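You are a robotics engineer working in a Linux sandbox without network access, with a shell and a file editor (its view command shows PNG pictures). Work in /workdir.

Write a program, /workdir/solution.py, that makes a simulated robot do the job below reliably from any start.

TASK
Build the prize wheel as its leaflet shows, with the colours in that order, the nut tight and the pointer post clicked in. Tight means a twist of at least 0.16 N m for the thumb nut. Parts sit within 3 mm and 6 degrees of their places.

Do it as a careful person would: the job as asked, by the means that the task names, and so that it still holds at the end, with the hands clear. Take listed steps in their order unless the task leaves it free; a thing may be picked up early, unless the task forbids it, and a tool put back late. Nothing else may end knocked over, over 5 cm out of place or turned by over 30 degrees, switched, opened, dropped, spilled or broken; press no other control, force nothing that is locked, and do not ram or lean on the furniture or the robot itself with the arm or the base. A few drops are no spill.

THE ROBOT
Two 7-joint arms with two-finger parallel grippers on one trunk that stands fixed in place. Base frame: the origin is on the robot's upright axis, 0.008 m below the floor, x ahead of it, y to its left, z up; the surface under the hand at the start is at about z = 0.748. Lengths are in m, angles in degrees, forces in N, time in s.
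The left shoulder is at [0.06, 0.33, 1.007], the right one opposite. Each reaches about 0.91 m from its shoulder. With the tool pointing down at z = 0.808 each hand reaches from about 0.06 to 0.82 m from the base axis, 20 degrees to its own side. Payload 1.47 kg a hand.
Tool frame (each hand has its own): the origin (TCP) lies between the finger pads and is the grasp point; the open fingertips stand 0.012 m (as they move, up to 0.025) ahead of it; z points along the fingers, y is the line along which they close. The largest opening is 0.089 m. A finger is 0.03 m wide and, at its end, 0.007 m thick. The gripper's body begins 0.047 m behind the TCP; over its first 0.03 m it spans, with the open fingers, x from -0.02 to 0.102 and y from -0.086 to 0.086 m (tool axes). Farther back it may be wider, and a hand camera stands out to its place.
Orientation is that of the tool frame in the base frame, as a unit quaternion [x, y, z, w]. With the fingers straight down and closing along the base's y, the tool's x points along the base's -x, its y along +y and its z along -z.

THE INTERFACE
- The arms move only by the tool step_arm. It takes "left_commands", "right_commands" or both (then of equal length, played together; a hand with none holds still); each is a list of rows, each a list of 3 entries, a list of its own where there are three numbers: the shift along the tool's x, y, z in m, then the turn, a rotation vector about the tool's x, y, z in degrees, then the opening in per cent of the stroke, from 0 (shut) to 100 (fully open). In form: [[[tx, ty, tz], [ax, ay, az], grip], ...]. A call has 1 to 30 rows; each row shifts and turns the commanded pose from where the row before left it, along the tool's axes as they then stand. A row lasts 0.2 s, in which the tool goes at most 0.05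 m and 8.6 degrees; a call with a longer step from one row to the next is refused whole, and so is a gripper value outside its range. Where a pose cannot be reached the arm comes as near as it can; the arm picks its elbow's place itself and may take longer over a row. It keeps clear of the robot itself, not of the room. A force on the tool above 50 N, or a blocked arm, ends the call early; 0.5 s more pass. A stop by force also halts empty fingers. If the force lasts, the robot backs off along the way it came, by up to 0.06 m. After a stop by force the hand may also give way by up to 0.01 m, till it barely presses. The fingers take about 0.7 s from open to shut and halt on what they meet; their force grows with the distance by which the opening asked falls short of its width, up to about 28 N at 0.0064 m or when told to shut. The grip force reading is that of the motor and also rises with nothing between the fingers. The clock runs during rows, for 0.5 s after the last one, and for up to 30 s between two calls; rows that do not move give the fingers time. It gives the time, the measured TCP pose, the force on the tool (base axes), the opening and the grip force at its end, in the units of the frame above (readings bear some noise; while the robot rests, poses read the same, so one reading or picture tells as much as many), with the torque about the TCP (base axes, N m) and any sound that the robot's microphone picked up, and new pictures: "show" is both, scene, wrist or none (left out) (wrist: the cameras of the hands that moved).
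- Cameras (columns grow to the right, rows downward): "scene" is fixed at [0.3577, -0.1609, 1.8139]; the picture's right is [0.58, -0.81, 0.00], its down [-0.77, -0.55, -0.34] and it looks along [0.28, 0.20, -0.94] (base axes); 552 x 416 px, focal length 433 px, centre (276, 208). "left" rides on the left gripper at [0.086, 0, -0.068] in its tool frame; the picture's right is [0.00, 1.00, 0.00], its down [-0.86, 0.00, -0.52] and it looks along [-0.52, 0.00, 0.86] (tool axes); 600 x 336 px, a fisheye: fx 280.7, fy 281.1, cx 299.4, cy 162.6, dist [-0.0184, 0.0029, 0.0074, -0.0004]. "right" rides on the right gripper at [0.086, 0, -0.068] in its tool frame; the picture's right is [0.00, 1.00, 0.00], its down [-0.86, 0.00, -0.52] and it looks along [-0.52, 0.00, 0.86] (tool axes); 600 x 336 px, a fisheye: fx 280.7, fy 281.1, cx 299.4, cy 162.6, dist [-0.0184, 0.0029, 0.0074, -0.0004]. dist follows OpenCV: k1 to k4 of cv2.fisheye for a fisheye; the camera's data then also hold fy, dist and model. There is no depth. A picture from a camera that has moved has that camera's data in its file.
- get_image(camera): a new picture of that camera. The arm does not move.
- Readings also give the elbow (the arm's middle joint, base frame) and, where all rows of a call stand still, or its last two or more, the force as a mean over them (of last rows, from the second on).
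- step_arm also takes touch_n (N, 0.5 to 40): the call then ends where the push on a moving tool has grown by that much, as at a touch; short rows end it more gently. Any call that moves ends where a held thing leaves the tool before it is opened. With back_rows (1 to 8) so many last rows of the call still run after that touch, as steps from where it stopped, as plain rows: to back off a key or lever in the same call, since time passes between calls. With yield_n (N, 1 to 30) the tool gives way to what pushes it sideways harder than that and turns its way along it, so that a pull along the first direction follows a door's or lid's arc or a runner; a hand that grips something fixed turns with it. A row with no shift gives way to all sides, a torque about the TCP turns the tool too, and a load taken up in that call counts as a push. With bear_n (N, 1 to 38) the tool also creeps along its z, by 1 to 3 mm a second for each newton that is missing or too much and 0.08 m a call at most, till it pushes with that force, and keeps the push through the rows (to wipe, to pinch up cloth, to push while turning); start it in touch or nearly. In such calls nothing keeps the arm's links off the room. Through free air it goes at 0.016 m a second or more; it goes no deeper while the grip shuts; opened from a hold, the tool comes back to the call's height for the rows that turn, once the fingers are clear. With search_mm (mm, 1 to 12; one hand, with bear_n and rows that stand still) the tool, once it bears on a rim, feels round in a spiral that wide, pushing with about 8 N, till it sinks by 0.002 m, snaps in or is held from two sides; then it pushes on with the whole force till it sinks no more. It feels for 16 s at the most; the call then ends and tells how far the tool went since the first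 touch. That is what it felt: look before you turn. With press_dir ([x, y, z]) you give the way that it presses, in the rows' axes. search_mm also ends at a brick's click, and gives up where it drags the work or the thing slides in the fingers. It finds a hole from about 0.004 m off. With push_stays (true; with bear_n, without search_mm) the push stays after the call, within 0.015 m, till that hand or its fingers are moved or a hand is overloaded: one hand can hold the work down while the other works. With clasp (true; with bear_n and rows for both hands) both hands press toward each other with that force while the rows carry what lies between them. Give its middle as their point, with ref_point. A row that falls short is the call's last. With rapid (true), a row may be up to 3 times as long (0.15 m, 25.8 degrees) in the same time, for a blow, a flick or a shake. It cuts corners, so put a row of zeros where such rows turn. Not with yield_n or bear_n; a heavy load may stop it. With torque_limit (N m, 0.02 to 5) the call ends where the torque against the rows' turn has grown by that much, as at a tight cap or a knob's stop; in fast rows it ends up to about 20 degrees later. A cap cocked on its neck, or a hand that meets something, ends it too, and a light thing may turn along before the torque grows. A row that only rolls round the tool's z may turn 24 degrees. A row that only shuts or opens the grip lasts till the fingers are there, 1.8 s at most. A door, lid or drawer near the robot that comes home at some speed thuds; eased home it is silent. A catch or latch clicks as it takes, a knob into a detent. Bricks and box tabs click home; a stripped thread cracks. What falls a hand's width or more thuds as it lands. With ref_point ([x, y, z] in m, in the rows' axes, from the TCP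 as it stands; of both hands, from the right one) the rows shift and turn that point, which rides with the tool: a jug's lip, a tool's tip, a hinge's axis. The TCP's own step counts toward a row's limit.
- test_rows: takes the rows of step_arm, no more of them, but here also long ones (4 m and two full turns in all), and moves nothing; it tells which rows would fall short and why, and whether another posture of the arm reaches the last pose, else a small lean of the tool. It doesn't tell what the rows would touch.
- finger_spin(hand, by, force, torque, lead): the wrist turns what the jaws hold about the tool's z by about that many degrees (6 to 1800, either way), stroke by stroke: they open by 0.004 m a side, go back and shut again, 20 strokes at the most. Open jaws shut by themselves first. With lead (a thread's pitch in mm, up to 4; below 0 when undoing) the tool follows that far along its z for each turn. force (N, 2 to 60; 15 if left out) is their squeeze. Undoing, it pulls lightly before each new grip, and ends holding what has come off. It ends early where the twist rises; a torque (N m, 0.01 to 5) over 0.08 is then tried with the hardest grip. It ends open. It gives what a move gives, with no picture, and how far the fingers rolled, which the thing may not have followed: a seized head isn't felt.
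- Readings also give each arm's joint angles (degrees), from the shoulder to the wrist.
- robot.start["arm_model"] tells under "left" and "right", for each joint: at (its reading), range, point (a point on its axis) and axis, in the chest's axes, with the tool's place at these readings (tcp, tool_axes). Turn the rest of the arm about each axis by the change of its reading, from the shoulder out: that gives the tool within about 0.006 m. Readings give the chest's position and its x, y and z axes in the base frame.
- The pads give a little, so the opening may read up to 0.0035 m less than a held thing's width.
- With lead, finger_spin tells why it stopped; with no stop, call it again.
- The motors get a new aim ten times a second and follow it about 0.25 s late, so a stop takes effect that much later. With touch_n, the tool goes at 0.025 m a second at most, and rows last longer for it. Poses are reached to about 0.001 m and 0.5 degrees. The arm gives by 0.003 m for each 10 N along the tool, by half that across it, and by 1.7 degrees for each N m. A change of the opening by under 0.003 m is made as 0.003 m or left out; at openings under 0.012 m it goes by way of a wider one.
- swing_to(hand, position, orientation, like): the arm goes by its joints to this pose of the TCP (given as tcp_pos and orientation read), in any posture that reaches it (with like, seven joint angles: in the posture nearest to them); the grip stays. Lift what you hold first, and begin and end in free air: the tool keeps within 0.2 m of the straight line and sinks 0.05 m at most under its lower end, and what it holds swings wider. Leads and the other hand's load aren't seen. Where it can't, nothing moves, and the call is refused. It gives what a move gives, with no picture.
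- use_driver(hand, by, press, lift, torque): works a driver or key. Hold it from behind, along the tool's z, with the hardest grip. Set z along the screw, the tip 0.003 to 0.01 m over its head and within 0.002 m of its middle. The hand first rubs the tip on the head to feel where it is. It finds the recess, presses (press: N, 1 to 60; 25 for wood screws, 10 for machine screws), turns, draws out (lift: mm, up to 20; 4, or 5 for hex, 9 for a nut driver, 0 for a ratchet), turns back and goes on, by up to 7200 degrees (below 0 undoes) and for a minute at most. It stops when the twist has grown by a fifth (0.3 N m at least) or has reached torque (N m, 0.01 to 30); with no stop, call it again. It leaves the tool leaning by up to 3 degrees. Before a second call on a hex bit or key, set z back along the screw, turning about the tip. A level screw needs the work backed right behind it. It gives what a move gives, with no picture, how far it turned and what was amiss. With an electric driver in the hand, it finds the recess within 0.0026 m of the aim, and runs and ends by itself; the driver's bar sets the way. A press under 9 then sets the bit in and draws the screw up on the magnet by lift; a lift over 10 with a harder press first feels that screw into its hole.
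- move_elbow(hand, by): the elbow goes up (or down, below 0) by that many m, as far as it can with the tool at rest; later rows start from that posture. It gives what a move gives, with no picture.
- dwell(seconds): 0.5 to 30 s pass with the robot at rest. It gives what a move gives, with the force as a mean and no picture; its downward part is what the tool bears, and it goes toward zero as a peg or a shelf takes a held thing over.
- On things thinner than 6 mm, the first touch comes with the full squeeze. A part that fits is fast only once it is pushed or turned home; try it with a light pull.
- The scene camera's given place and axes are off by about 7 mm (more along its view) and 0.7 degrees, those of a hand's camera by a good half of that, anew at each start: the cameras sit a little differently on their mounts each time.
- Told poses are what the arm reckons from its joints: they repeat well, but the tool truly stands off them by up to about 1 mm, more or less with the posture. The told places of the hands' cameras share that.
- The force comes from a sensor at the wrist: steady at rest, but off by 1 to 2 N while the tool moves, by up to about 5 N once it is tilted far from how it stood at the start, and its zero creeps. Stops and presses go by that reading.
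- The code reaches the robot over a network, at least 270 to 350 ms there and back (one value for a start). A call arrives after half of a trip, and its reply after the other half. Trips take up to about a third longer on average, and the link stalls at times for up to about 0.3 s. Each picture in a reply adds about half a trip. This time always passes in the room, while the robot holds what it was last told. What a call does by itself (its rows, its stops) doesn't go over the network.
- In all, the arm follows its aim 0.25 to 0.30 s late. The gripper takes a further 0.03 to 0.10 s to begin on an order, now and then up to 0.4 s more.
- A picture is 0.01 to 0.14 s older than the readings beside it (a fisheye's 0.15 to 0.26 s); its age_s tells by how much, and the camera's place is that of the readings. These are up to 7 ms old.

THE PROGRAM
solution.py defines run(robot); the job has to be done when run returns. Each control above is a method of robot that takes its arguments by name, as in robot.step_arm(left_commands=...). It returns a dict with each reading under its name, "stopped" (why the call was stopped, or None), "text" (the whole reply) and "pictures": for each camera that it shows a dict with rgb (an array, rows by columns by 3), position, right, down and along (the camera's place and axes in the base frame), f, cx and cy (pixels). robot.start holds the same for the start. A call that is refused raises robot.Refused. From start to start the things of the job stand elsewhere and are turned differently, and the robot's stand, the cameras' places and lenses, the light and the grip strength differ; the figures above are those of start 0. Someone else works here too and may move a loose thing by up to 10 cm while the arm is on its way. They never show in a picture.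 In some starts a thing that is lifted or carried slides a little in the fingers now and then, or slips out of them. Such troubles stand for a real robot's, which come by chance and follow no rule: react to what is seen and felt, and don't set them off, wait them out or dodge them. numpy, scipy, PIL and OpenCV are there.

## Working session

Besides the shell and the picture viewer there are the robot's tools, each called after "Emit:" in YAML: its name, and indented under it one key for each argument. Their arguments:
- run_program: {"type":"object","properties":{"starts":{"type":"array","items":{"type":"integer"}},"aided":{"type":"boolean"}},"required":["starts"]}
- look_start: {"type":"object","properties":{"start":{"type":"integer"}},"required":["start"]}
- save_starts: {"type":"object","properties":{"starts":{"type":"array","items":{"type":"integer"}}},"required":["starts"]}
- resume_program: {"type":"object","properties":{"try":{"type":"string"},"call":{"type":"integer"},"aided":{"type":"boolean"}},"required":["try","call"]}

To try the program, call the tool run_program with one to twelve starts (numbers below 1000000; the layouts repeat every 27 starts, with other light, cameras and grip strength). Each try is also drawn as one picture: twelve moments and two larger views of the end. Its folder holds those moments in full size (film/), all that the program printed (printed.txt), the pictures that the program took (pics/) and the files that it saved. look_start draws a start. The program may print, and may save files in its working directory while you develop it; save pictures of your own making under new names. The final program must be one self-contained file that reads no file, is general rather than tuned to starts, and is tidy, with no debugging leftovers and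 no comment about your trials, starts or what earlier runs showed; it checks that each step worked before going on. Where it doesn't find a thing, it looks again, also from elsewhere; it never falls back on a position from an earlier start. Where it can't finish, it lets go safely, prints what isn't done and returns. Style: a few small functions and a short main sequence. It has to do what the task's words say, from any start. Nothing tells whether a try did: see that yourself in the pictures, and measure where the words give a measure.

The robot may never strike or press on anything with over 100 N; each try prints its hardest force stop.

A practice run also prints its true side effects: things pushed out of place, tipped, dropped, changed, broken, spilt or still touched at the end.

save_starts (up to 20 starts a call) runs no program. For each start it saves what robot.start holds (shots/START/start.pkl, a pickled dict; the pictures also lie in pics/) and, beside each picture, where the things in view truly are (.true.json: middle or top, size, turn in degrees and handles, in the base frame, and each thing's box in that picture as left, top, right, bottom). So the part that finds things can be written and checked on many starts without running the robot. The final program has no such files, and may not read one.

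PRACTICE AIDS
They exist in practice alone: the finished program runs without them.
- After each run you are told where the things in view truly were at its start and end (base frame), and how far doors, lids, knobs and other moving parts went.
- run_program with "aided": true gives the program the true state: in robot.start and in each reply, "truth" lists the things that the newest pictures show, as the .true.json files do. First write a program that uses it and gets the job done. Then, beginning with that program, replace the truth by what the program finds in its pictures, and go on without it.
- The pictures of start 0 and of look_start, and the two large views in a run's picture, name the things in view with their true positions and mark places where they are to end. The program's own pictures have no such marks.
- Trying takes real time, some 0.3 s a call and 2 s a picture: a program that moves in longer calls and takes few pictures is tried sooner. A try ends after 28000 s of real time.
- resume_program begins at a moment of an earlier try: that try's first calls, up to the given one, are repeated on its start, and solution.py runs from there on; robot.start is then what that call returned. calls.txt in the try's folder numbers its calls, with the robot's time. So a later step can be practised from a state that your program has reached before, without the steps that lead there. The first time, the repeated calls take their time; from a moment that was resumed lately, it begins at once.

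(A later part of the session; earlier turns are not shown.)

View /workdir/v/b.png

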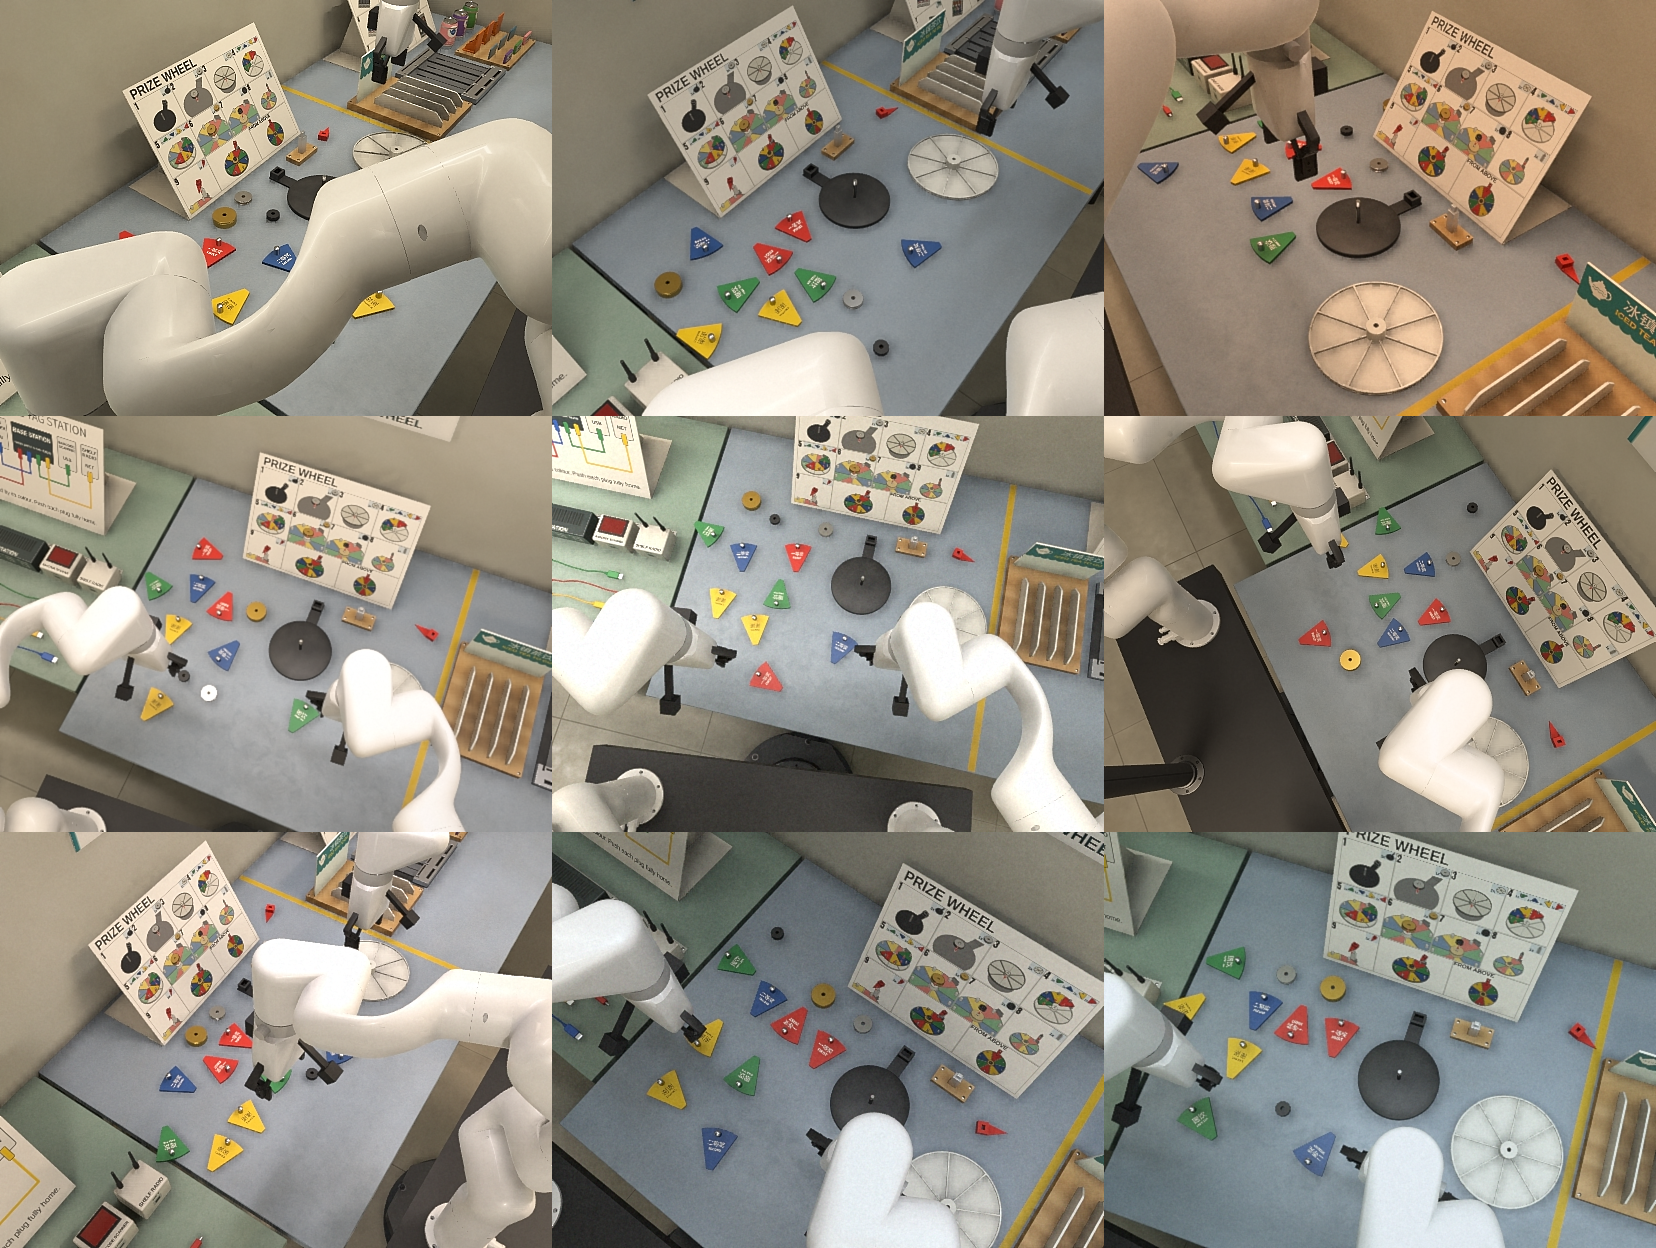

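View /workdir/v/c.png

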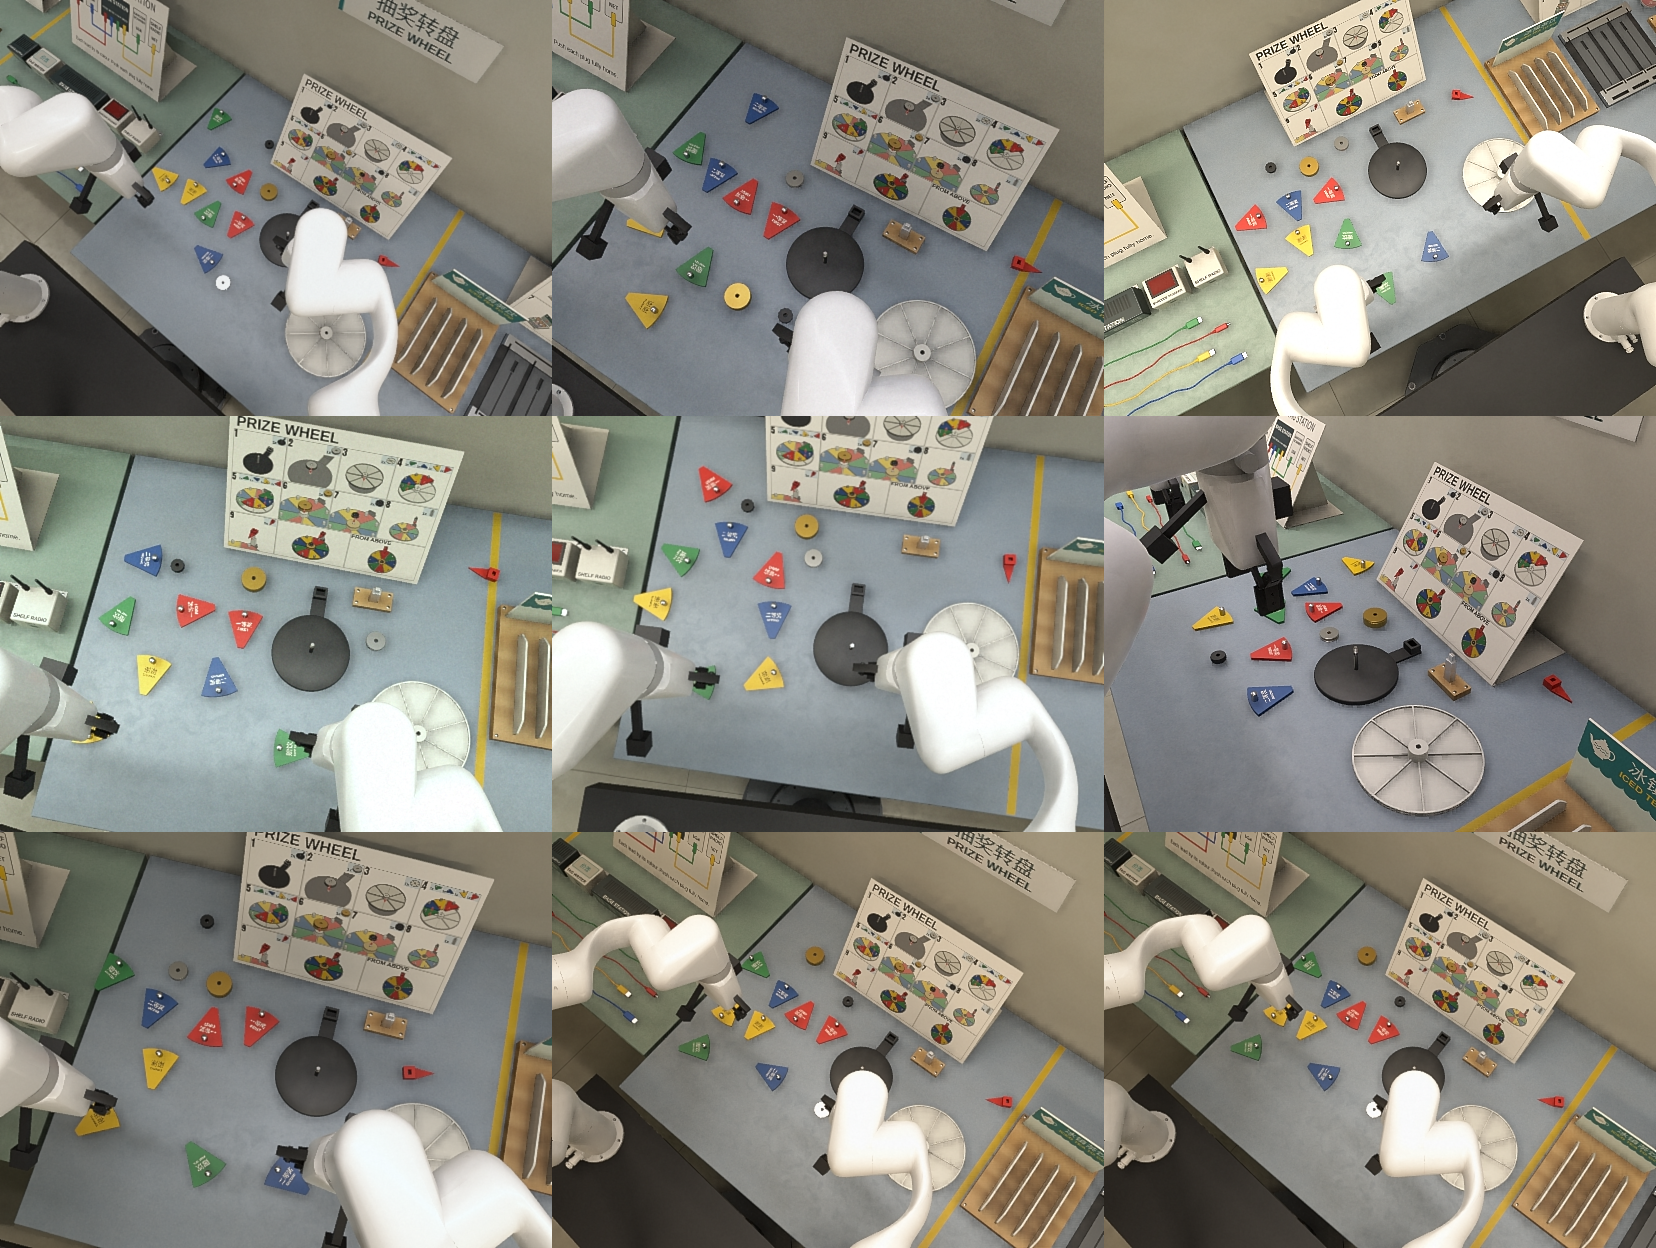

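```bash
cd /workdir && cat > lib0.py <<'E'
import numpy as np, cv2, pickle
from scipy.spatial.transform import Rotation as Rot

def down(yaw=0.0, pitch=0.0):
    return Rot.from_euler('z', yaw, degrees=True) * Rot.from_euler('y', 180 - pitch, degrees=True)

class Arm:
    def __init__(s, robot, hand):
        s.robot, s.hand = robot, hand
        s.read(robot.start); s.grip = min(100,s.width/0.0888*100)
    def read(s, r):
        s.r = r
        s.p = np.array(r[s.hand + '_tcp_pos']); s.R = Rot.from_quat(r[s.hand + '_orientation'])
        s.width = r[s.hand + '_grip_width']; s.force = np.array(r[s.hand + '_ft_force'])
        s.joints = r[s.hand + '_joint angles']
    def rows(s, p, R, grip, step=0.045, turn=8.0):
        d = np.array(p) - s.p; rv = (s.R.inv() * R).as_rotvec(degrees=True)
        n = int(max(1, np.ceil(np.linalg.norm(d) / step), np.ceil(np.linalg.norm(rv) / turn)))
        out = []
        for i in range(n):
            Ri = s.R * Rot.from_rotvec(rv * i / n, degrees=True)
            out.append([(Ri.inv().apply(d / n)).tolist(), (rv / n).tolist(), grip])
        return out
    def step(s, rows, **kw):
        r = s.robot.step_arm(**{s.hand + '_commands': rows}, **kw); s.read(r); return r
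    def go(s, p, R=None, grip=None, step=0.045, **kw):
        R = s.R if R is None else R
        if grip is not None: s.grip = grip
        r = s.step(s.rows(p, R, s.grip, step), **kw)
        print(s.hand, 't', r['time_s'], 'to', np.round(p, 4), 'err', np.round((s.p - p) * 1000, 1), np.round((R.inv() * s.R).as_rotvec(degrees=True), 2), 'F', s.force, 'w', s.width, r['stopped'], s.joints)
        return r
    def look(s):
        r = s.robot.get_image(camera=s.hand)
        return r
E
cat lib0.py > solution.py; cat >> solution.py <<'E'

def run(robot):
    L, R = Arm(robot, 'left'), Arm(robot, 'right')
    T = {t['name']: t for t in robot.start['truth']}
    print(robot.start['truth'])
    r = R.go([0.70, -0.08, 0.93], down(0, 32)); print(r['text'])
    r = R.look(); print(r.keys(), r['text'])
    for y in (0.05, -0.08, -0.21):
        for x, z in ((0.86, 0.97), (0.81, 0.87)):
            R.go([x - 0.02, y, z], down(0, 32)); R.look()
    R.go([0.74, -0.2, 0.90], down(0, 20)); R.look()
    R.go([0.739, -0.183, 0.86], down(0, 0)); R.look()
    R.go([0.739, -0.183, 0.86], down(60, 0)); R.look()
    R.go([0.728, -0.359, 0.86], down(0, 0)); R.look()
    R.go([0.728, -0.359, 0.79], down(0, 0)); R.look()
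    R.go([0.728, -0.359, 0.87], down(0, 0))
    R.go([0.433, -0.308, 0.87], down(0, 0)); R.look()
    R.go([0.433, -0.308, 0.80], down(0, 0)); R.look()
    R.go([0.433, -0.308, 0.87], down(0, 0))
    R.go([0.61, -0.066, 0.87], down(0, 0)); R.look()
    R.go([0.73, -0.07, 0.85], down(0, 0)); R.look()
    R.go([0.4, -0.3, 1.0], down(0, 0))
    for p in ([0.547, 0.088], [0.664, 0.139], [0.666, 0.067], [0.743, 0.061]):
        L.go(p + [0.85], down(0, 0)); L.look()
        L.go(p + [0.795], down(0, 0)); L.look()
        L.go(p + [0.85], down(0, 0))
E
```

```text
(no output)
```

Emit:
run_program:
  starts: [0]
  aided: true

```text
start 0: the program ran to its end; ended at 69 s after 55 calls; force stops 0; side effects: none; picture: runs/003_start0/film.png
truly, at the start (base frame, m): spindle foot middle [0.64, -0.068, 0.783], turned -93.0 degrees; thrust bearing middle [0.664, 0.139, 0.753], turned -163.0 degrees; ribbed disc middle [0.433, -0.308, 0.762], turned -92.0 degrees; red prize wedge middle [0.547, 0.088, 0.761], turned -103.0 degrees; yellow prize wedge middle [0.376, 0.072, 0.761], turned -106.0 degrees; blue prize wedge middle [0.449, 0.213, 0.761], turned 175.0 degrees; green prize wedge middle [0.766, 0.387, 0.761], turned 53.0 degrees; red prize wedge middle [0.877, 0.259, 0.761], turned 175.0 degrees; yellow prize wedge middle [0.566, 0.288, 0.761], turned 85.0 degrees; blue prize wedge middle [0.691, 0.262, 0.761], turned -111.0 degrees; green prize wedge middle [0.388, 0.347, 0.761], turned 73.0 degrees; hub cover middle [0.743, 0.061, 0.757], turned -18.0 degrees; red pointer middle [0.728, -0.359, 0.756], turned -22.0 degrees; thumb nut middle [0.666, 0.067, 0.756], turned 179.0 degrees; pointer post middle [0.739, -0.183, 0.787], turned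 -93.0 degrees
truly, at the end (base frame, m): spindle foot middle [0.64, -0.068, 0.783], turned -93.0 degrees; thrust bearing middle [0.664, 0.139, 0.753], turned -163.0 degrees; ribbed disc middle [0.433, -0.308, 0.762], turned -92.0 degrees; red prize wedge middle [0.547, 0.088, 0.761], turned -103.0 degrees; yellow prize wedge middle [0.376, 0.072, 0.761], turned -106.0 degrees; blue prize wedge middle [0.449, 0.213, 0.761], turned 175.0 degrees; green prize wedge middle [0.766, 0.387, 0.761], turned 53.0 degrees; red prize wedge middle [0.877, 0.259, 0.761], turned 175.0 degrees; yellow prize wedge middle [0.566, 0.288, 0.761], turned 85.0 degrees; blue prize wedge middle [0.691, 0.262, 0.761], turned -111.0 degrees; green prize wedge middle [0.388, 0.347, 0.761], turned 73.0 degrees; hub cover middle [0.743, 0.061, 0.757], turned -18.0 degrees; red pointer middle [0.728, -0.359, 0.756], turned -22.0 degrees; thumb nut middle [0.666, 0.067, 0.756], turned 179.0 degrees; pointer post middle [0.739, -0.183, 0.787], turned -93.0 degrees; prize wheel leaflet middle [0.891, -0.034, 0.881], turned -95.0 degrees
one [-83.2, 95.9, 98.3, 140.6, -87.1, 100.0, -122.7]
right t 37.3 to [ 0.433 -0.308  0.87 ] err [-0.7  0.6  1. ] [ 0.34 -0.11 -0.  ] F [-0.1  0.   0.1] w 0.0888 None [-80.4, 92.1, 109.6, 137.7, -76.9, 104.8, -121.4]
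right t 39.7 to [ 0.61  -0.066  0.87 ] err [-0.2  0.5  0.5] [0. 0. 0.] F [-0.5  0.2  0.3] w 0.0888 None [-22.7, 82.0, 98.1, 83.3, -83.0, 98.9, -118.2]
right t 41.8 to [ 0.73 -0.07  0.85] err [ 0.1 -6.1 -0.7] [-0.11  0.23  0.34] F [ 0.6 -1.7  0.2] w 0.0888 None [10.6, 82.2, 91.1, 20.4, -88.1, 97.8, -148.4]
right t 45.6 to [ 0.4 -0.3  1. ] err [ 0.4  3.  -1.5] [ 0.11 -0.46 -0.34] F [-0.1  0.   0. ] w 0.0888 None [-75.3, 84.6, 128.4, 130.0, -59.4, 114.3, -117.0]
left t 48.4 to [0.547 0.088 0.85 ] err [ 0.4 -0.1  0.2] [ 0.11  0.11 -0.11] F [0.2 0.2 0.1] w 0.0888 None [65.9, 29.2, -44.7, 107.6, 25.4, 53.7, -170.6]
left t 50.2 to [0.547 0.088 0.795] err [0.2 0.1 0.7] [-0.34 -0.11  0.  ] F [0.  0.2 0. ] w 0.0888 None [58.2, 32.4, -34.7, 109.7, 24.8, 45.6, -170.1]
left t 52.6 to [0.547 0.088 0.85 ] err [ 0.1  0.  -1.4] [ 0.23  0.11 -0.11] F [0.4 0.2 0.1] w 0.0888 None [59.2, 26.5, -36.6, 108.2, 20.1, 51.8, -167.1]
left t 54.0 to [0.664 0.139 0.85 ] err [-0.4 -0.5  0.6] [0.11 0.11 0.11] F [-0.2 -0.2  0.6] w 0.0888 None [39.5, 42.5, -30.6, 81.2, 23.0, 62.6, -175.4]
left t 55.8 to [0.664 0.139 0.795] err [ 0.8  0.7 -0.9] [0. 0. 0.] F [0.1 0.1 0.3] w 0.0888 None [37.9, 46.7, -27.9, 83.3, 24.3, 56.0, -176.2]
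left t 57.6 to [0.664 0.139 0.85 ] err [-0.7  0.3 -0.1] [-0.34 -0.34  0.11] F [-0.1  0.1 -0.6] w 0.0888 None [35.4, 40.5, -24.3, 82.4, 17.4, 60.6, -172.3]
left t 59.5 to [0.666 0.067 0.85 ] err [ 0.  -0.3  0.7] [0.   0.11 0.  ] F [-0.1  0.   0. ] w 0.0888 None [37.1, 46.6, -21.2, 71.0, 16.9, 65.4, -165.1]
left t 62.0 to [0.666 0.067 0.795] err [0.7 0.2 1.3] [0. 0. 0.] F [-0.2  0.2  0.1] w 0.0888 None [37.6, 50.8, -21.4, 73.3, 19.2, 59.5, -166.5]
left t 63.6 to [0.666 0.067 0.85 ] err [-0.4  0.3  0. ] [0.   0.11 0.  ] F [ 0.1  0.7 -0.1] w 0.0888 None [37.3, 46.6, -21.5, 71.3, 17.1, 65.3, -165.2]
left t 65.2 to [0.743 0.061 0.85 ] err [-15.4   1.4  -0.4] [ 0.23 -0.11 -0.  ] F [ 0.2  0.3 -0.1] w 0.0888 None [25.0, 73.1, -17.4, 21.6, 16.8, 86.1, -161.4]
left t 67.2 to [0.743 0.061 0.795] err [-13.3   1.3  40.2] [ 0.23 -0.23  0.11] F [-0.1  0.6  0.7] w 0.0888 None [23.8, 72.1, -9.1, 25.2, 8.9, 82.7, -160.2]
left t 68.7 to [0.743 0.061 0.85 ] err [-12.4   2.3 -12.8] [ 0.34 -0.34 -0.  ] F [0.2 0.2 0. ] w 0.0888 None [23.6, 72.4, -8.9, 24.4, 8.7, 83.1, -160.2]
```

```bash
cd /workdir/runs/003_start0 && ls . pics film | tr '\n' ' '; cut -c1-260 printed.txt | tail -n +2 | head -60; head -c 1500 calls.txt
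```

```text
.: calls.txt film film.png pics printed.txt solution.py  film: 00_0s.png 01_6s.png 02_11s.png 03_18s.png 04_25s.png 05_31s.png 06_37s.png 07_46s.png 08_53s.png 09_60s.png 10_65s.png 11_69s.png  pics: 000_left.json 000_left.png 000_right.json 000_right.png 000_scene.json 000_scene.png 002_right.json 002_right.png 005_right.json 005_right.png 007_right.json 007_right.png 009_right.json 009_right.png 012_right.json 012_right.png 014_right.json 014_right.png 017_right.json 017_right.png 019_right.json 019_right.png 021_right.json 021_right.png 024_right.json 024_right.png 026_right.json 026_right.png 028_right.json 028_right.png 032_right.json 032_right.png 034_right.json 034_right.png 038_right.json 038_right.png 040_right.json 040_right.png 044_left.json 044_left.png 046_left.json 046_left.png 050_left.json 050_left.png 052_left.json 052_left.png 056_left.json 056_left.png 058_left.json 058_left.png 062_left.json 062_left.png 064_left.json 064_left.png right t 2.6 to [ 0.7  -0.08  0.93] err [-0.2 -0.6 -0.2] [0.14 0.31 0.08] F [-0.3  0.  -0.1] w 0.0888 None [49.7, 30.1, -30.3, 99.4, 2.1, 25.2, -154.9]
time_s: 2.6
left_tcp_pos: [0.4199, 0.1947, 1.0557]
left_orientation: [-0.001, 1.0, -0.002, 0.0]
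left_ft_force: [0.0, -0.1, -0.1]
left_wrist_torque: [0.02, -0.01, 0.0]
left_grip_width: 0.0888
left_grasp_force: 0.1
left_joint angles: [72.0, -26.3, -41.6, 120.5, -17.2, 80.2, -143.3]
left_elbow: [0.0639, 0.4311, 1.2869]
right_tcp_pos: [0.6998, -0.0806, 0.9298]
right_orientation: [0.001, 0.962, -0.001, 0.273]
right_ft_force: [-0.3, 0.0, -0.1]
right_wrist_torque: [0.0, -0.04, -0.01]
right_grip_width: 0.0888
right_grasp_force: 0.0
right_joint angles: [49.7, 30.1, -30.3, 99.4, 2.1, 25.2, -154.9]
right_elbow: [0.2009, -0.2049, 1.238]
right joints allow a turn about the tool's z of: [360.0, -40.0]
chest position: [0.0, -0.0, 1.007]
chest axes: [[1.0, 0.0001, 0.0], [-0.0001, 1.0, 0.0], [0.0, 0.0, 1.0]]
dict_keys(['stopped', 'text', 'taken', 'truth', 'pictures']) taken
right t 5.7 to [0.84 0.05 0.97] err [-36.7 -31.9  -8.3] [-0.03 -0.41 -0.11] F [-0.2  0.1  0. ] w 0.0888 None [33.3, 69.0, -22.1, 23.4, 5.6, 60.1, -151.2]
right t 7.8 to [0.79 0.05 0.87] err [-0.1  0.5 -1. ] [ 0.11 -0.05 -0.03] F [ 0.2  0.3 -0.3] w 0.0888 None [37.7, 69.0, -19.2, 38.4, 0.1, 46.6, -145.2]
right t 10.6 to [ 0.84 -0.08  0.97] err [ 1.1 -0.1 -1.4] [-0.11  0.06  0.03] F [-0.2  0.2 -0.4] w 0.0888 None [24.8, 61.5, -14.1, 35.5, 1.6, 53.5, -159.2]
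right t 12.6 to [ 0.79 -0.08  0.87] err [-0.9  0.2  0.7] [ 0.03 -0.05  0.11] F [-0.1 -0.1 -0.1] w 0.0888 None [33.0, 49.2, -17.7, 74.9, 1.1, 27.6, -156.0]
right t 14.8 to [ 0.84 -0.21  0.97] err [0.5 0.1 0.2] [-0.11  0.09  0.03] F [-0.3  0.2  0.2] w 0.0888 None [16.2, 46.2, -10.8, 62.4, 3.3, 40.4, -171.0]
right t 17.5 to [ 0.79 -0.21  0.87] err [ 1.5 -1.3 -0.1] [-0.11  0.09  0.03] F [-0.3  0.2  0. ] w 0.0888 None [11.6, 41.0, -2.5, 87.5, -10.5, 20.3, -160.9]
right t 19.2 to [ 0.74 -0.2   0.9 ] err [-1.   0.4  0.3] [ 0.23 -0.15 -0.04] F [-0.1 -0.2 -0.4] w 0.0888 None [10.7, 33.4, 1.4, 88.6, -8.1, 38.5, -162.8]
right t 21.8 to [ 0.739 -0.183  0.86 ] err [ 0.1  0.  -0.1] [-0.23  0.23  0.  ] F [-0.6 -0.1 -0.1] w 0.0888 None [9.9, 54.7, 4.6, 52.5, -3.6, 73.1, -166.4]
right t 25.2 to [ 0.739 -0.183  0.86 ] err [-1.1  1.4 -0.6] [ 0.16 -0.04 30.09] F [-0.2 -0.1  0. ] w 0.0888 None [-15.0, 83.3, 97.1, 49.6, -89.6, 99.6, -174.9]
right t 27.3 to [ 0.728 -0.359  0.86 ] err [0.5 2.3 0.4] [-0.34  0.23 -0.34] F [0.  1.1 0.2] w 0.0888 None [-37.1, 84.4, 98.9, 61.7, -88.9, 100.6, -155.0]
right t 29.7 to [ 0.728 -0.359  0.79 ] err [ 0.7 -4.4 -0.4] [0.23 0.   0.34] F [-0.2  0.2  0.1] w 0.0888 None [-39.5, 90.0, 95.1, 65.5, -92.3, 94.7, -153.8]
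right t 31.4 to [ 0.728 -0.359  0.87 ] err [-0.3  1.4 -0.1] [ 0.34 -0.23 -0.23] F [-0.1  0.3 -0.8] w 0.0888 None [-37.4, 83.5, 99.1, 62.3, -88.7, 101.0, -154.6]
right t 33.8 to [ 0.433 -0.308  0.87 ] err [-0.4 -0.3  0.5] [-0.46 -0.23  0.  ] F [-0.2  0.2  0. ] w 0.0888 None [-80.9, 92.5, 109.5, 137.8, -76.9, 104.4, -121.9]
right t 35.5 to [ 0.433 -0.308  0.8  ] err [ 0.5 -0.3 -0.7] [0.   0.34 0.  ] F [-0.3  0.  -0.2] w 0.0888 None [-83.2, 95.9, 98.3, 140.6, -87.1, 100.0, -122.7]
right t 37.3 to [ 0.433 -0.308  0.87 ] err [-0.7  0.6  1. ] [ 0.34 -0.11 -0.  ] F [-0.1  0.   0.1] w 0.0888 None [-80.4, 92.1, 109.6, 137.7, -76.9, 104.8, -121.4]
right t 39.7 to [ 0.61  -0.066  0.87 ] err [-0.2  0.5  0.5] [0. 0. 0.] F [-0.5  0.2  0.3] w 0.0888 None [-22.7, 82.0, 98.1, 83.3, -83.0, 98.9, -118.2]
right t 41.8 to [ 0.73 -0.07  0.85] err [ 0.1 -6.1 -0.7] [-0.11  0.23  0.34] F [ 0.6 -1.7  0.2] w 0.0888 None [10.6, 82.2, 91.1, 20.4, -88.1, 97.8, -148.4]
right t 45.6 to [ 0.4 -0.3  1. ] err [ 0.4  3.  -1.5] [ 0.11 -0.46 -0.34] F [-0.1  0.   0. ] w 0.0888 None [-75.3, 84.6, 128.4, 130.0, -59.4, 114.3, -117.0]
left t 48.4 to [0.547 0.088 0.85 ] err [ 0.4 -0.1  0.2] [ 0.11  0.11 -0.11] F [0.2 0.2 0.1] w 0.0888 None [65.9, 29.2, -44.7, 107.6, 25.4, 53.7, -170.6]
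left t 50.2 to [0.547 0.088 0.795] err [0.2 0.1 0.7] [-0.34 -0.11  0.  ] F [0.  0.2 0. ] w 0.0888 None [58.2, 32.4, -34.7, 109.7, 24.8, 45.6, -170.1]
left t 52.6 to [0.547 0.088 0.85 ] err [ 0.1  0.  -1.4] [ 0.23  0.11 -0.11] F [0.4 0.2 0.1] w 0.0888 None [59.2, 26.5, -36.6, 108.2, 20.1, 51.8, -167.1]
left t 54.0 to [0.664 0.139 0.85 ] err [-0.4 -0.5  0.6] [0.11 0.11 0.11] F [-0.2 -0.2  0.6] w 0.0888 None [39.5, 42.5, -30.6, 81.2, 23.0, 62.6, -175.4]
left t 55.8 to [0.664 0.139 0.795] err [ 0.8  0.7 -0.9] [0. 0. 0.] F [0.1 0.1 0.3] w 0.0888 None [37.9, 46.7, -27.9, 83.3, 24.3, 56.0, -176.2]
left t 57.6 to [0.664 0.139 0.85 ] err [-0.7  0.3 -0.1] [-0.34 -0.34  0.11] F [-0.1  0.1 -0.6] w 0.0888 None [35.4, 40.5, -24.3, 82.4, 17.4, 60.6, -172.3]
left t 59.5 to [0.666 0.067 0.85 ] err [ 0.  -0.3  0.7] [0.   0.11 0.  ] F [-0.1  0.   0. ] w 0.0888 None [37.1, 46.6, -21.2, 71.0, 16.9, 65.4, -165.1]
left t 62.0 to [0.666 0.067 0.795] err [0.7 0.2 1.3] [0. 0. 0.] F [-0.2  0.2  0.1] w 0.0888 None [37.6, 50.8, -21.4, 73.3, 19.2, 59.5, -166.5]
left t 63.6 to [0.666 0.067 0.85 ] err [-0.4  0.3  0. ] [0.   0.11 0.  ] F [ 0.1  0.7 -0.1] w 0.0888 None [37.3, 46.6, -21.5, 71.3, 17.1, 65.3, -165.2]
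left t 65.2 to [0.743 0.061 0.85 ] err [-15.4   1.4  -0.4] [ 0.23 -0.11 -0.  ] F [ 0.2  0.3 -0.1] w 0.0888 None [25.0, 73.1, -17.4, 21.6, 16.8, 86.1, -161.4]
left t 67.2 to [0.743 0.061 0.795] err [-13.3   1.3  40.2] [ 0.23 -0.23  0.11] F [-0.1  0.6  0.7] w 0.0888 None [23.8, 72.1, -9.1, 25.2, 8.9, 82.7, -160.2]
left t 68.7 to [0.743 0.061 0.85 ] err [-12.4   2.3 -12.8] [ 0.34 -0.34 -0.  ] F [0.2 0.2 0. ] w 0.0888 None [23.6, 72.4, -8.9, 24.4, 8.7, 83.1, -160.2]
1 2.6 s step_arm
2 2.9 s get_image
3 5.7 s step_arm
4 6.0 s get_image
5 7.8 s step_arm
6 8.1 s get_image
7 10.6 s step_arm
8 10.9 s get_image
9 12.6 s step_arm
10 12.9 s get_image
11 14.8 s step_arm
12 15.1 s get_image
13 17.5 s step_arm
14 17.8 s get_image
15 19.2 s step_arm
16 19.5 s get_image
17 21.8 s step_arm
18 22.2 s get_image
19 25.2 s step_arm
20 25.5 s get_image
21 27.3 s step_arm
22 27.6 s get_image
23 29.7 s step_arm
24 30.0 s get_image
25 31.4 s step_arm
26 33.8 s step_arm
27 34.2 s get_image
28 35.5 s step_arm
29 35.8 s get_image
30 37.3 s step_arm
31 39.7 s step_arm
32 40.0 s get_image
33 41.8 s step_arm
34 42.1 s get_image
35 45.6 s step_arm
36 48.4 s step_arm
37 48.7 s get_image
38 50.2 s step_arm
39 50.5 s get_image
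40 52.6 s step_arm
41 54.0 s step_arm
42 54.4 s get_image
43 55.8 s step_arm
44 56.2 s get_image
45 57.6 s step_arm
46 59.5 s step_arm
47 59.8 s get_image
48 62.0 s step_arm
49 62.3 s get_image
50 63.6 s step_arm
51 65.2 s step_arm
52 65.6 s get_image
53 67.2 s step_arm
54 67.5 s get_image
55 68.7 s step_arm
```

View /workdir/runs/003_start0/film.png

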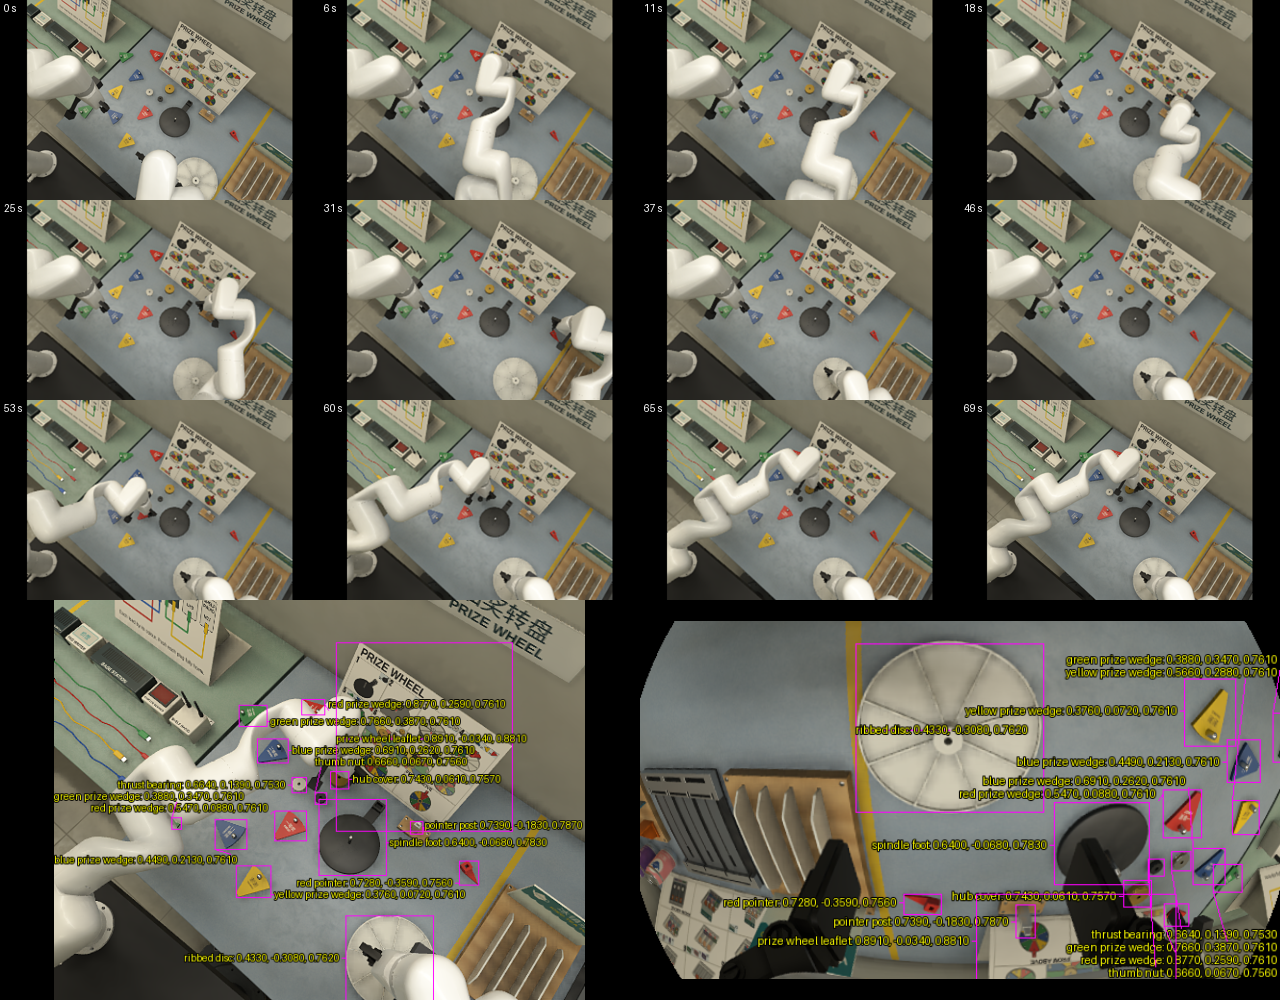

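```bash
cd /workdir && cat > mont.py <<'E'
import sys,cv2,numpy as np,glob
# mont.py out cols scale files...
out,cols,sc=sys.argv[1],int(sys.argv[2]),float(sys.argv[3])
ims=[]
for f in sys.argv[4:]:
    im=cv2.imread(f)
    if im.shape[:2]==(336,600): im=im[::-1,::-1].copy()
    im=cv2.resize(im,None,fx=sc,fy=sc,interpolation=cv2.INTER_CUBIC if sc>1 else cv2.INTER_AREA)
    cv2.putText(im,f.split('/')[-1][:-4],(3,12),0,0.4,(255,0,255),1)
    ims.append(im)
h=max(i.shape[0] for i in ims);w=max(i.shape[1] for i in ims)
ims=[cv2.copyMakeBorder(i,0,h-i.shape[0],0,w-i.shape[1],0) for i in ims]
while len(ims)%cols: ims.append(ims[0]*0)
cv2.imwrite(out,np.vstack([np.hstack(ims[i:i+cols]) for i in range(0,len(ims),cols)]))
E
P=runs/003_start0/pics; python3 mont.py v/a.png 2 1.6 $P/002_right.png $P/005_right.png $P/007_right.png $P/009_right.png $P/012_right.png $P/014_right.png $P/017_right.png $P/019_right.png
```

```text
(no output)
```

View /workdir/v/a.png

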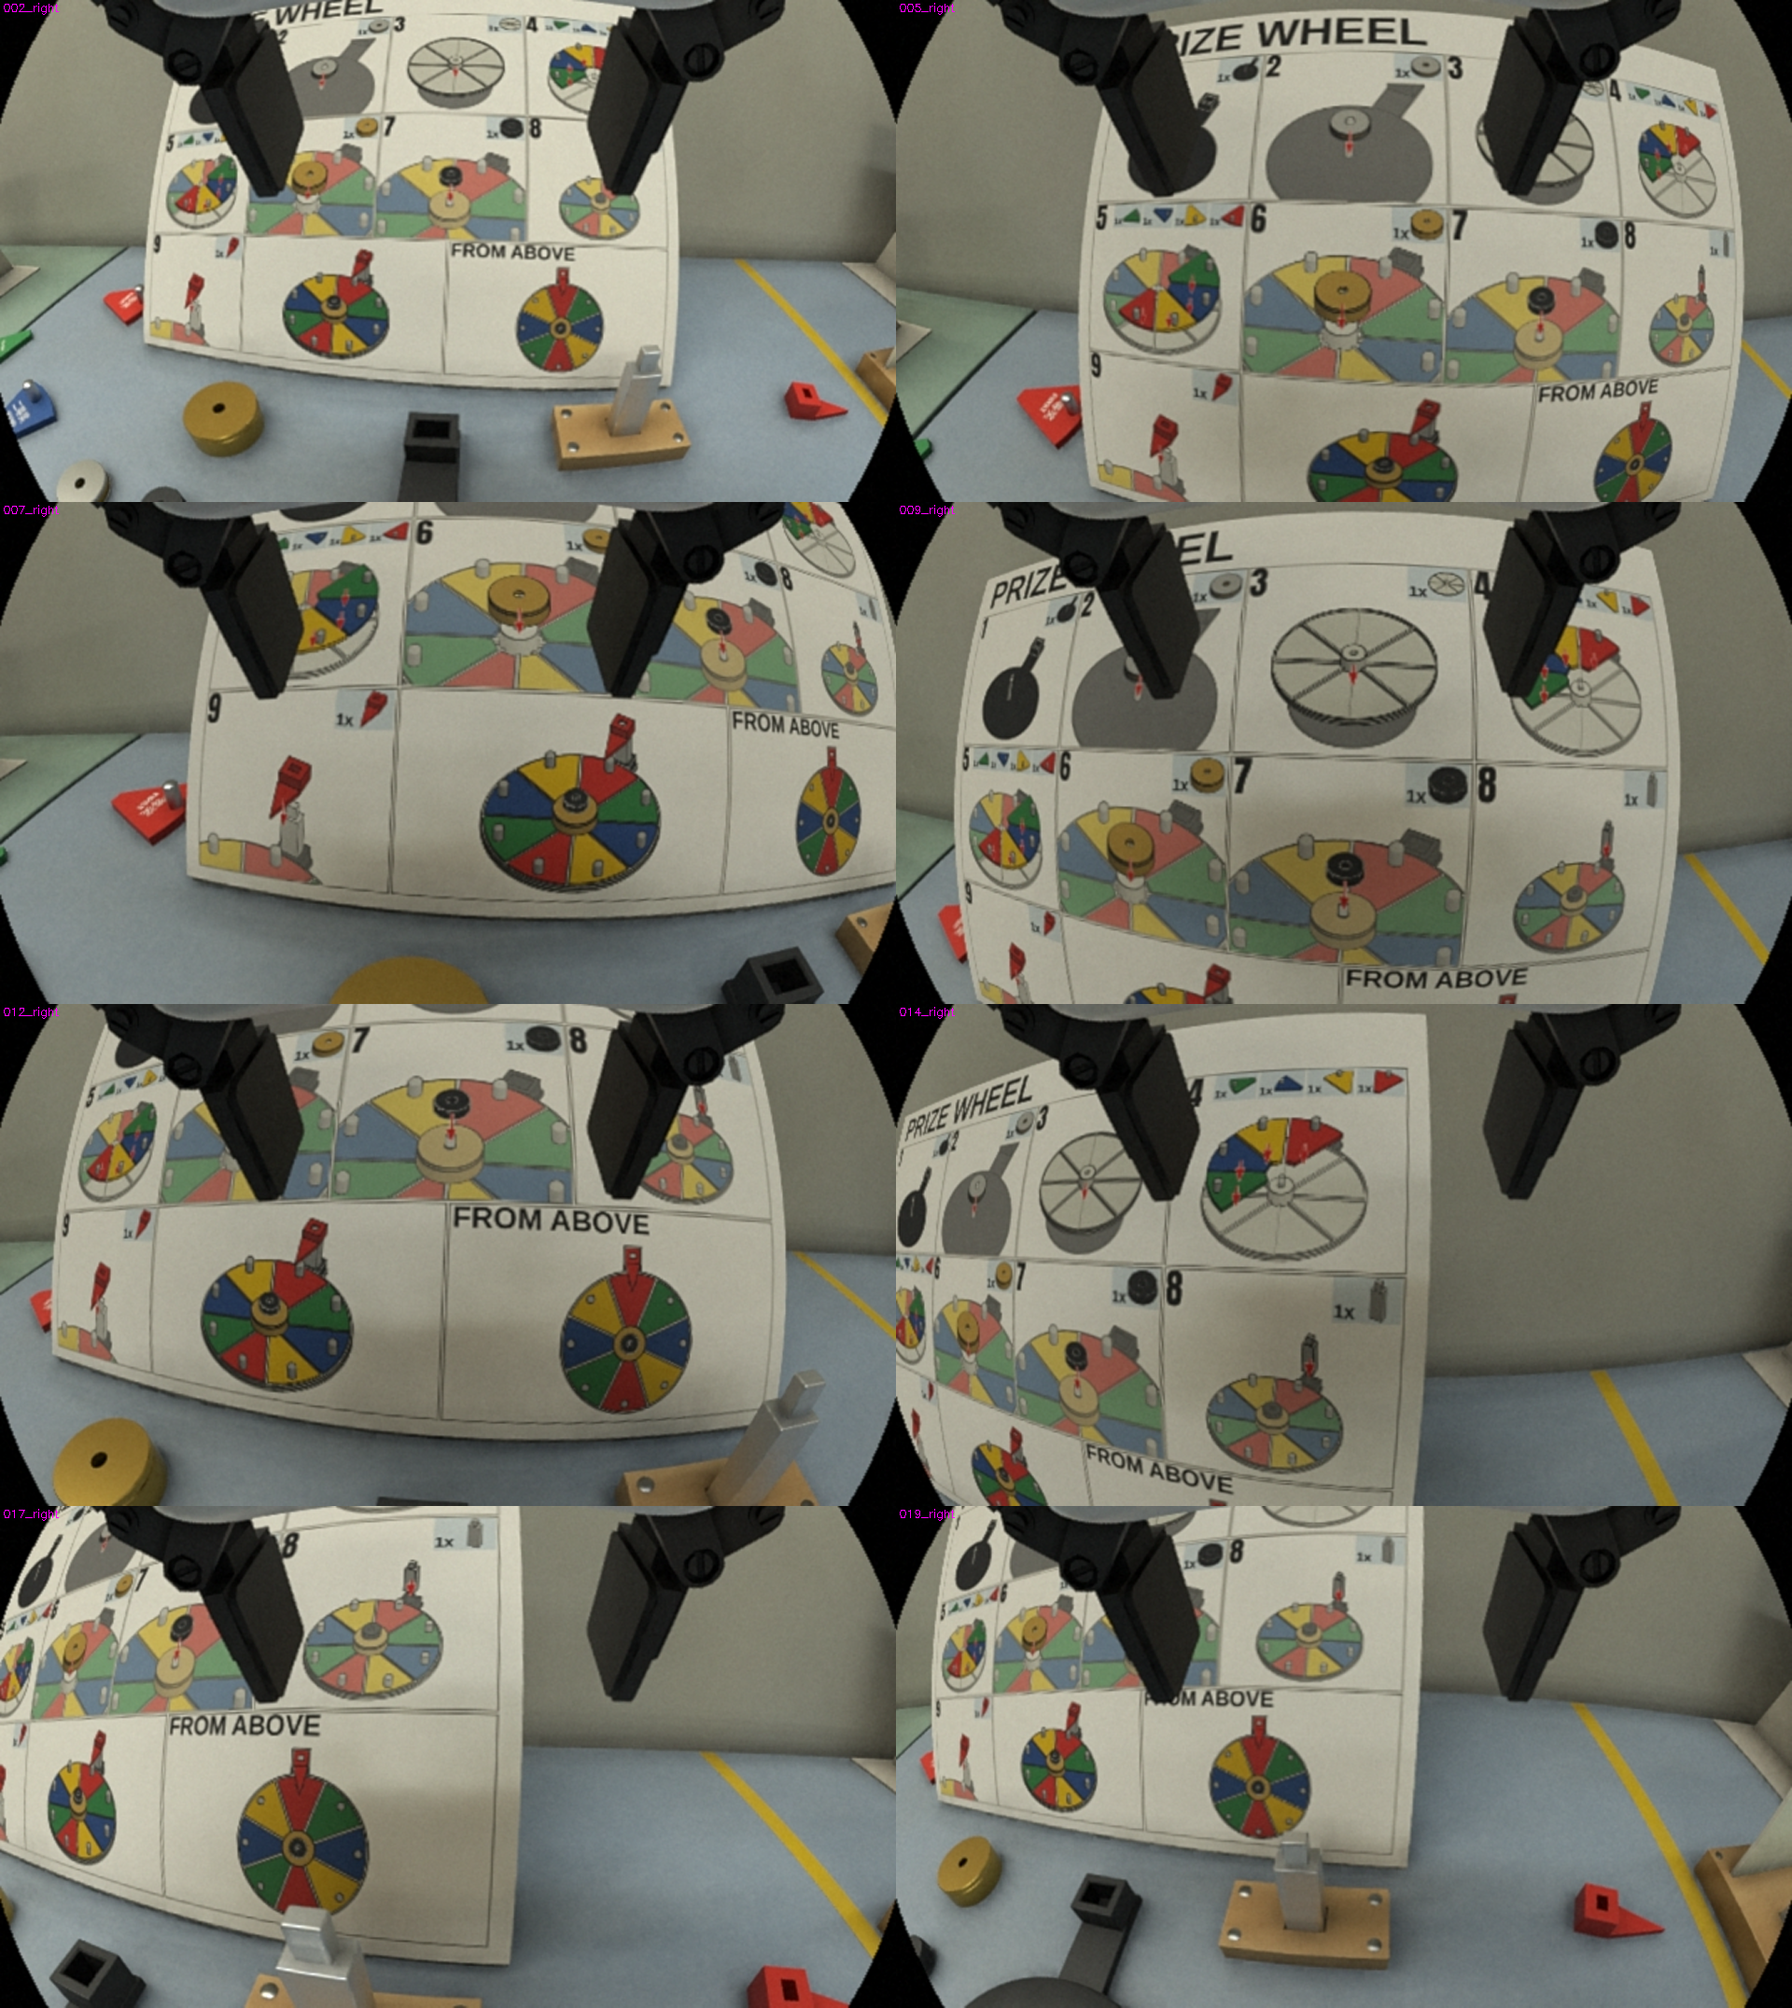

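```bash
cd /workdir && P=runs/003_start0/pics; python3 mont.py v/a.png 2 1.5 $P/021_right.png $P/024_right.png $P/026_right.png $P/028_right.png $P/032_right.png $P/034_right.png $P/038_right.png $P/040_right.png;  python3 mont.py v/b.png 2 1.5 $P/044_left.png $P/046_left.png $P/052_left.png $P/058_left.png
```

```text
(no output)
```

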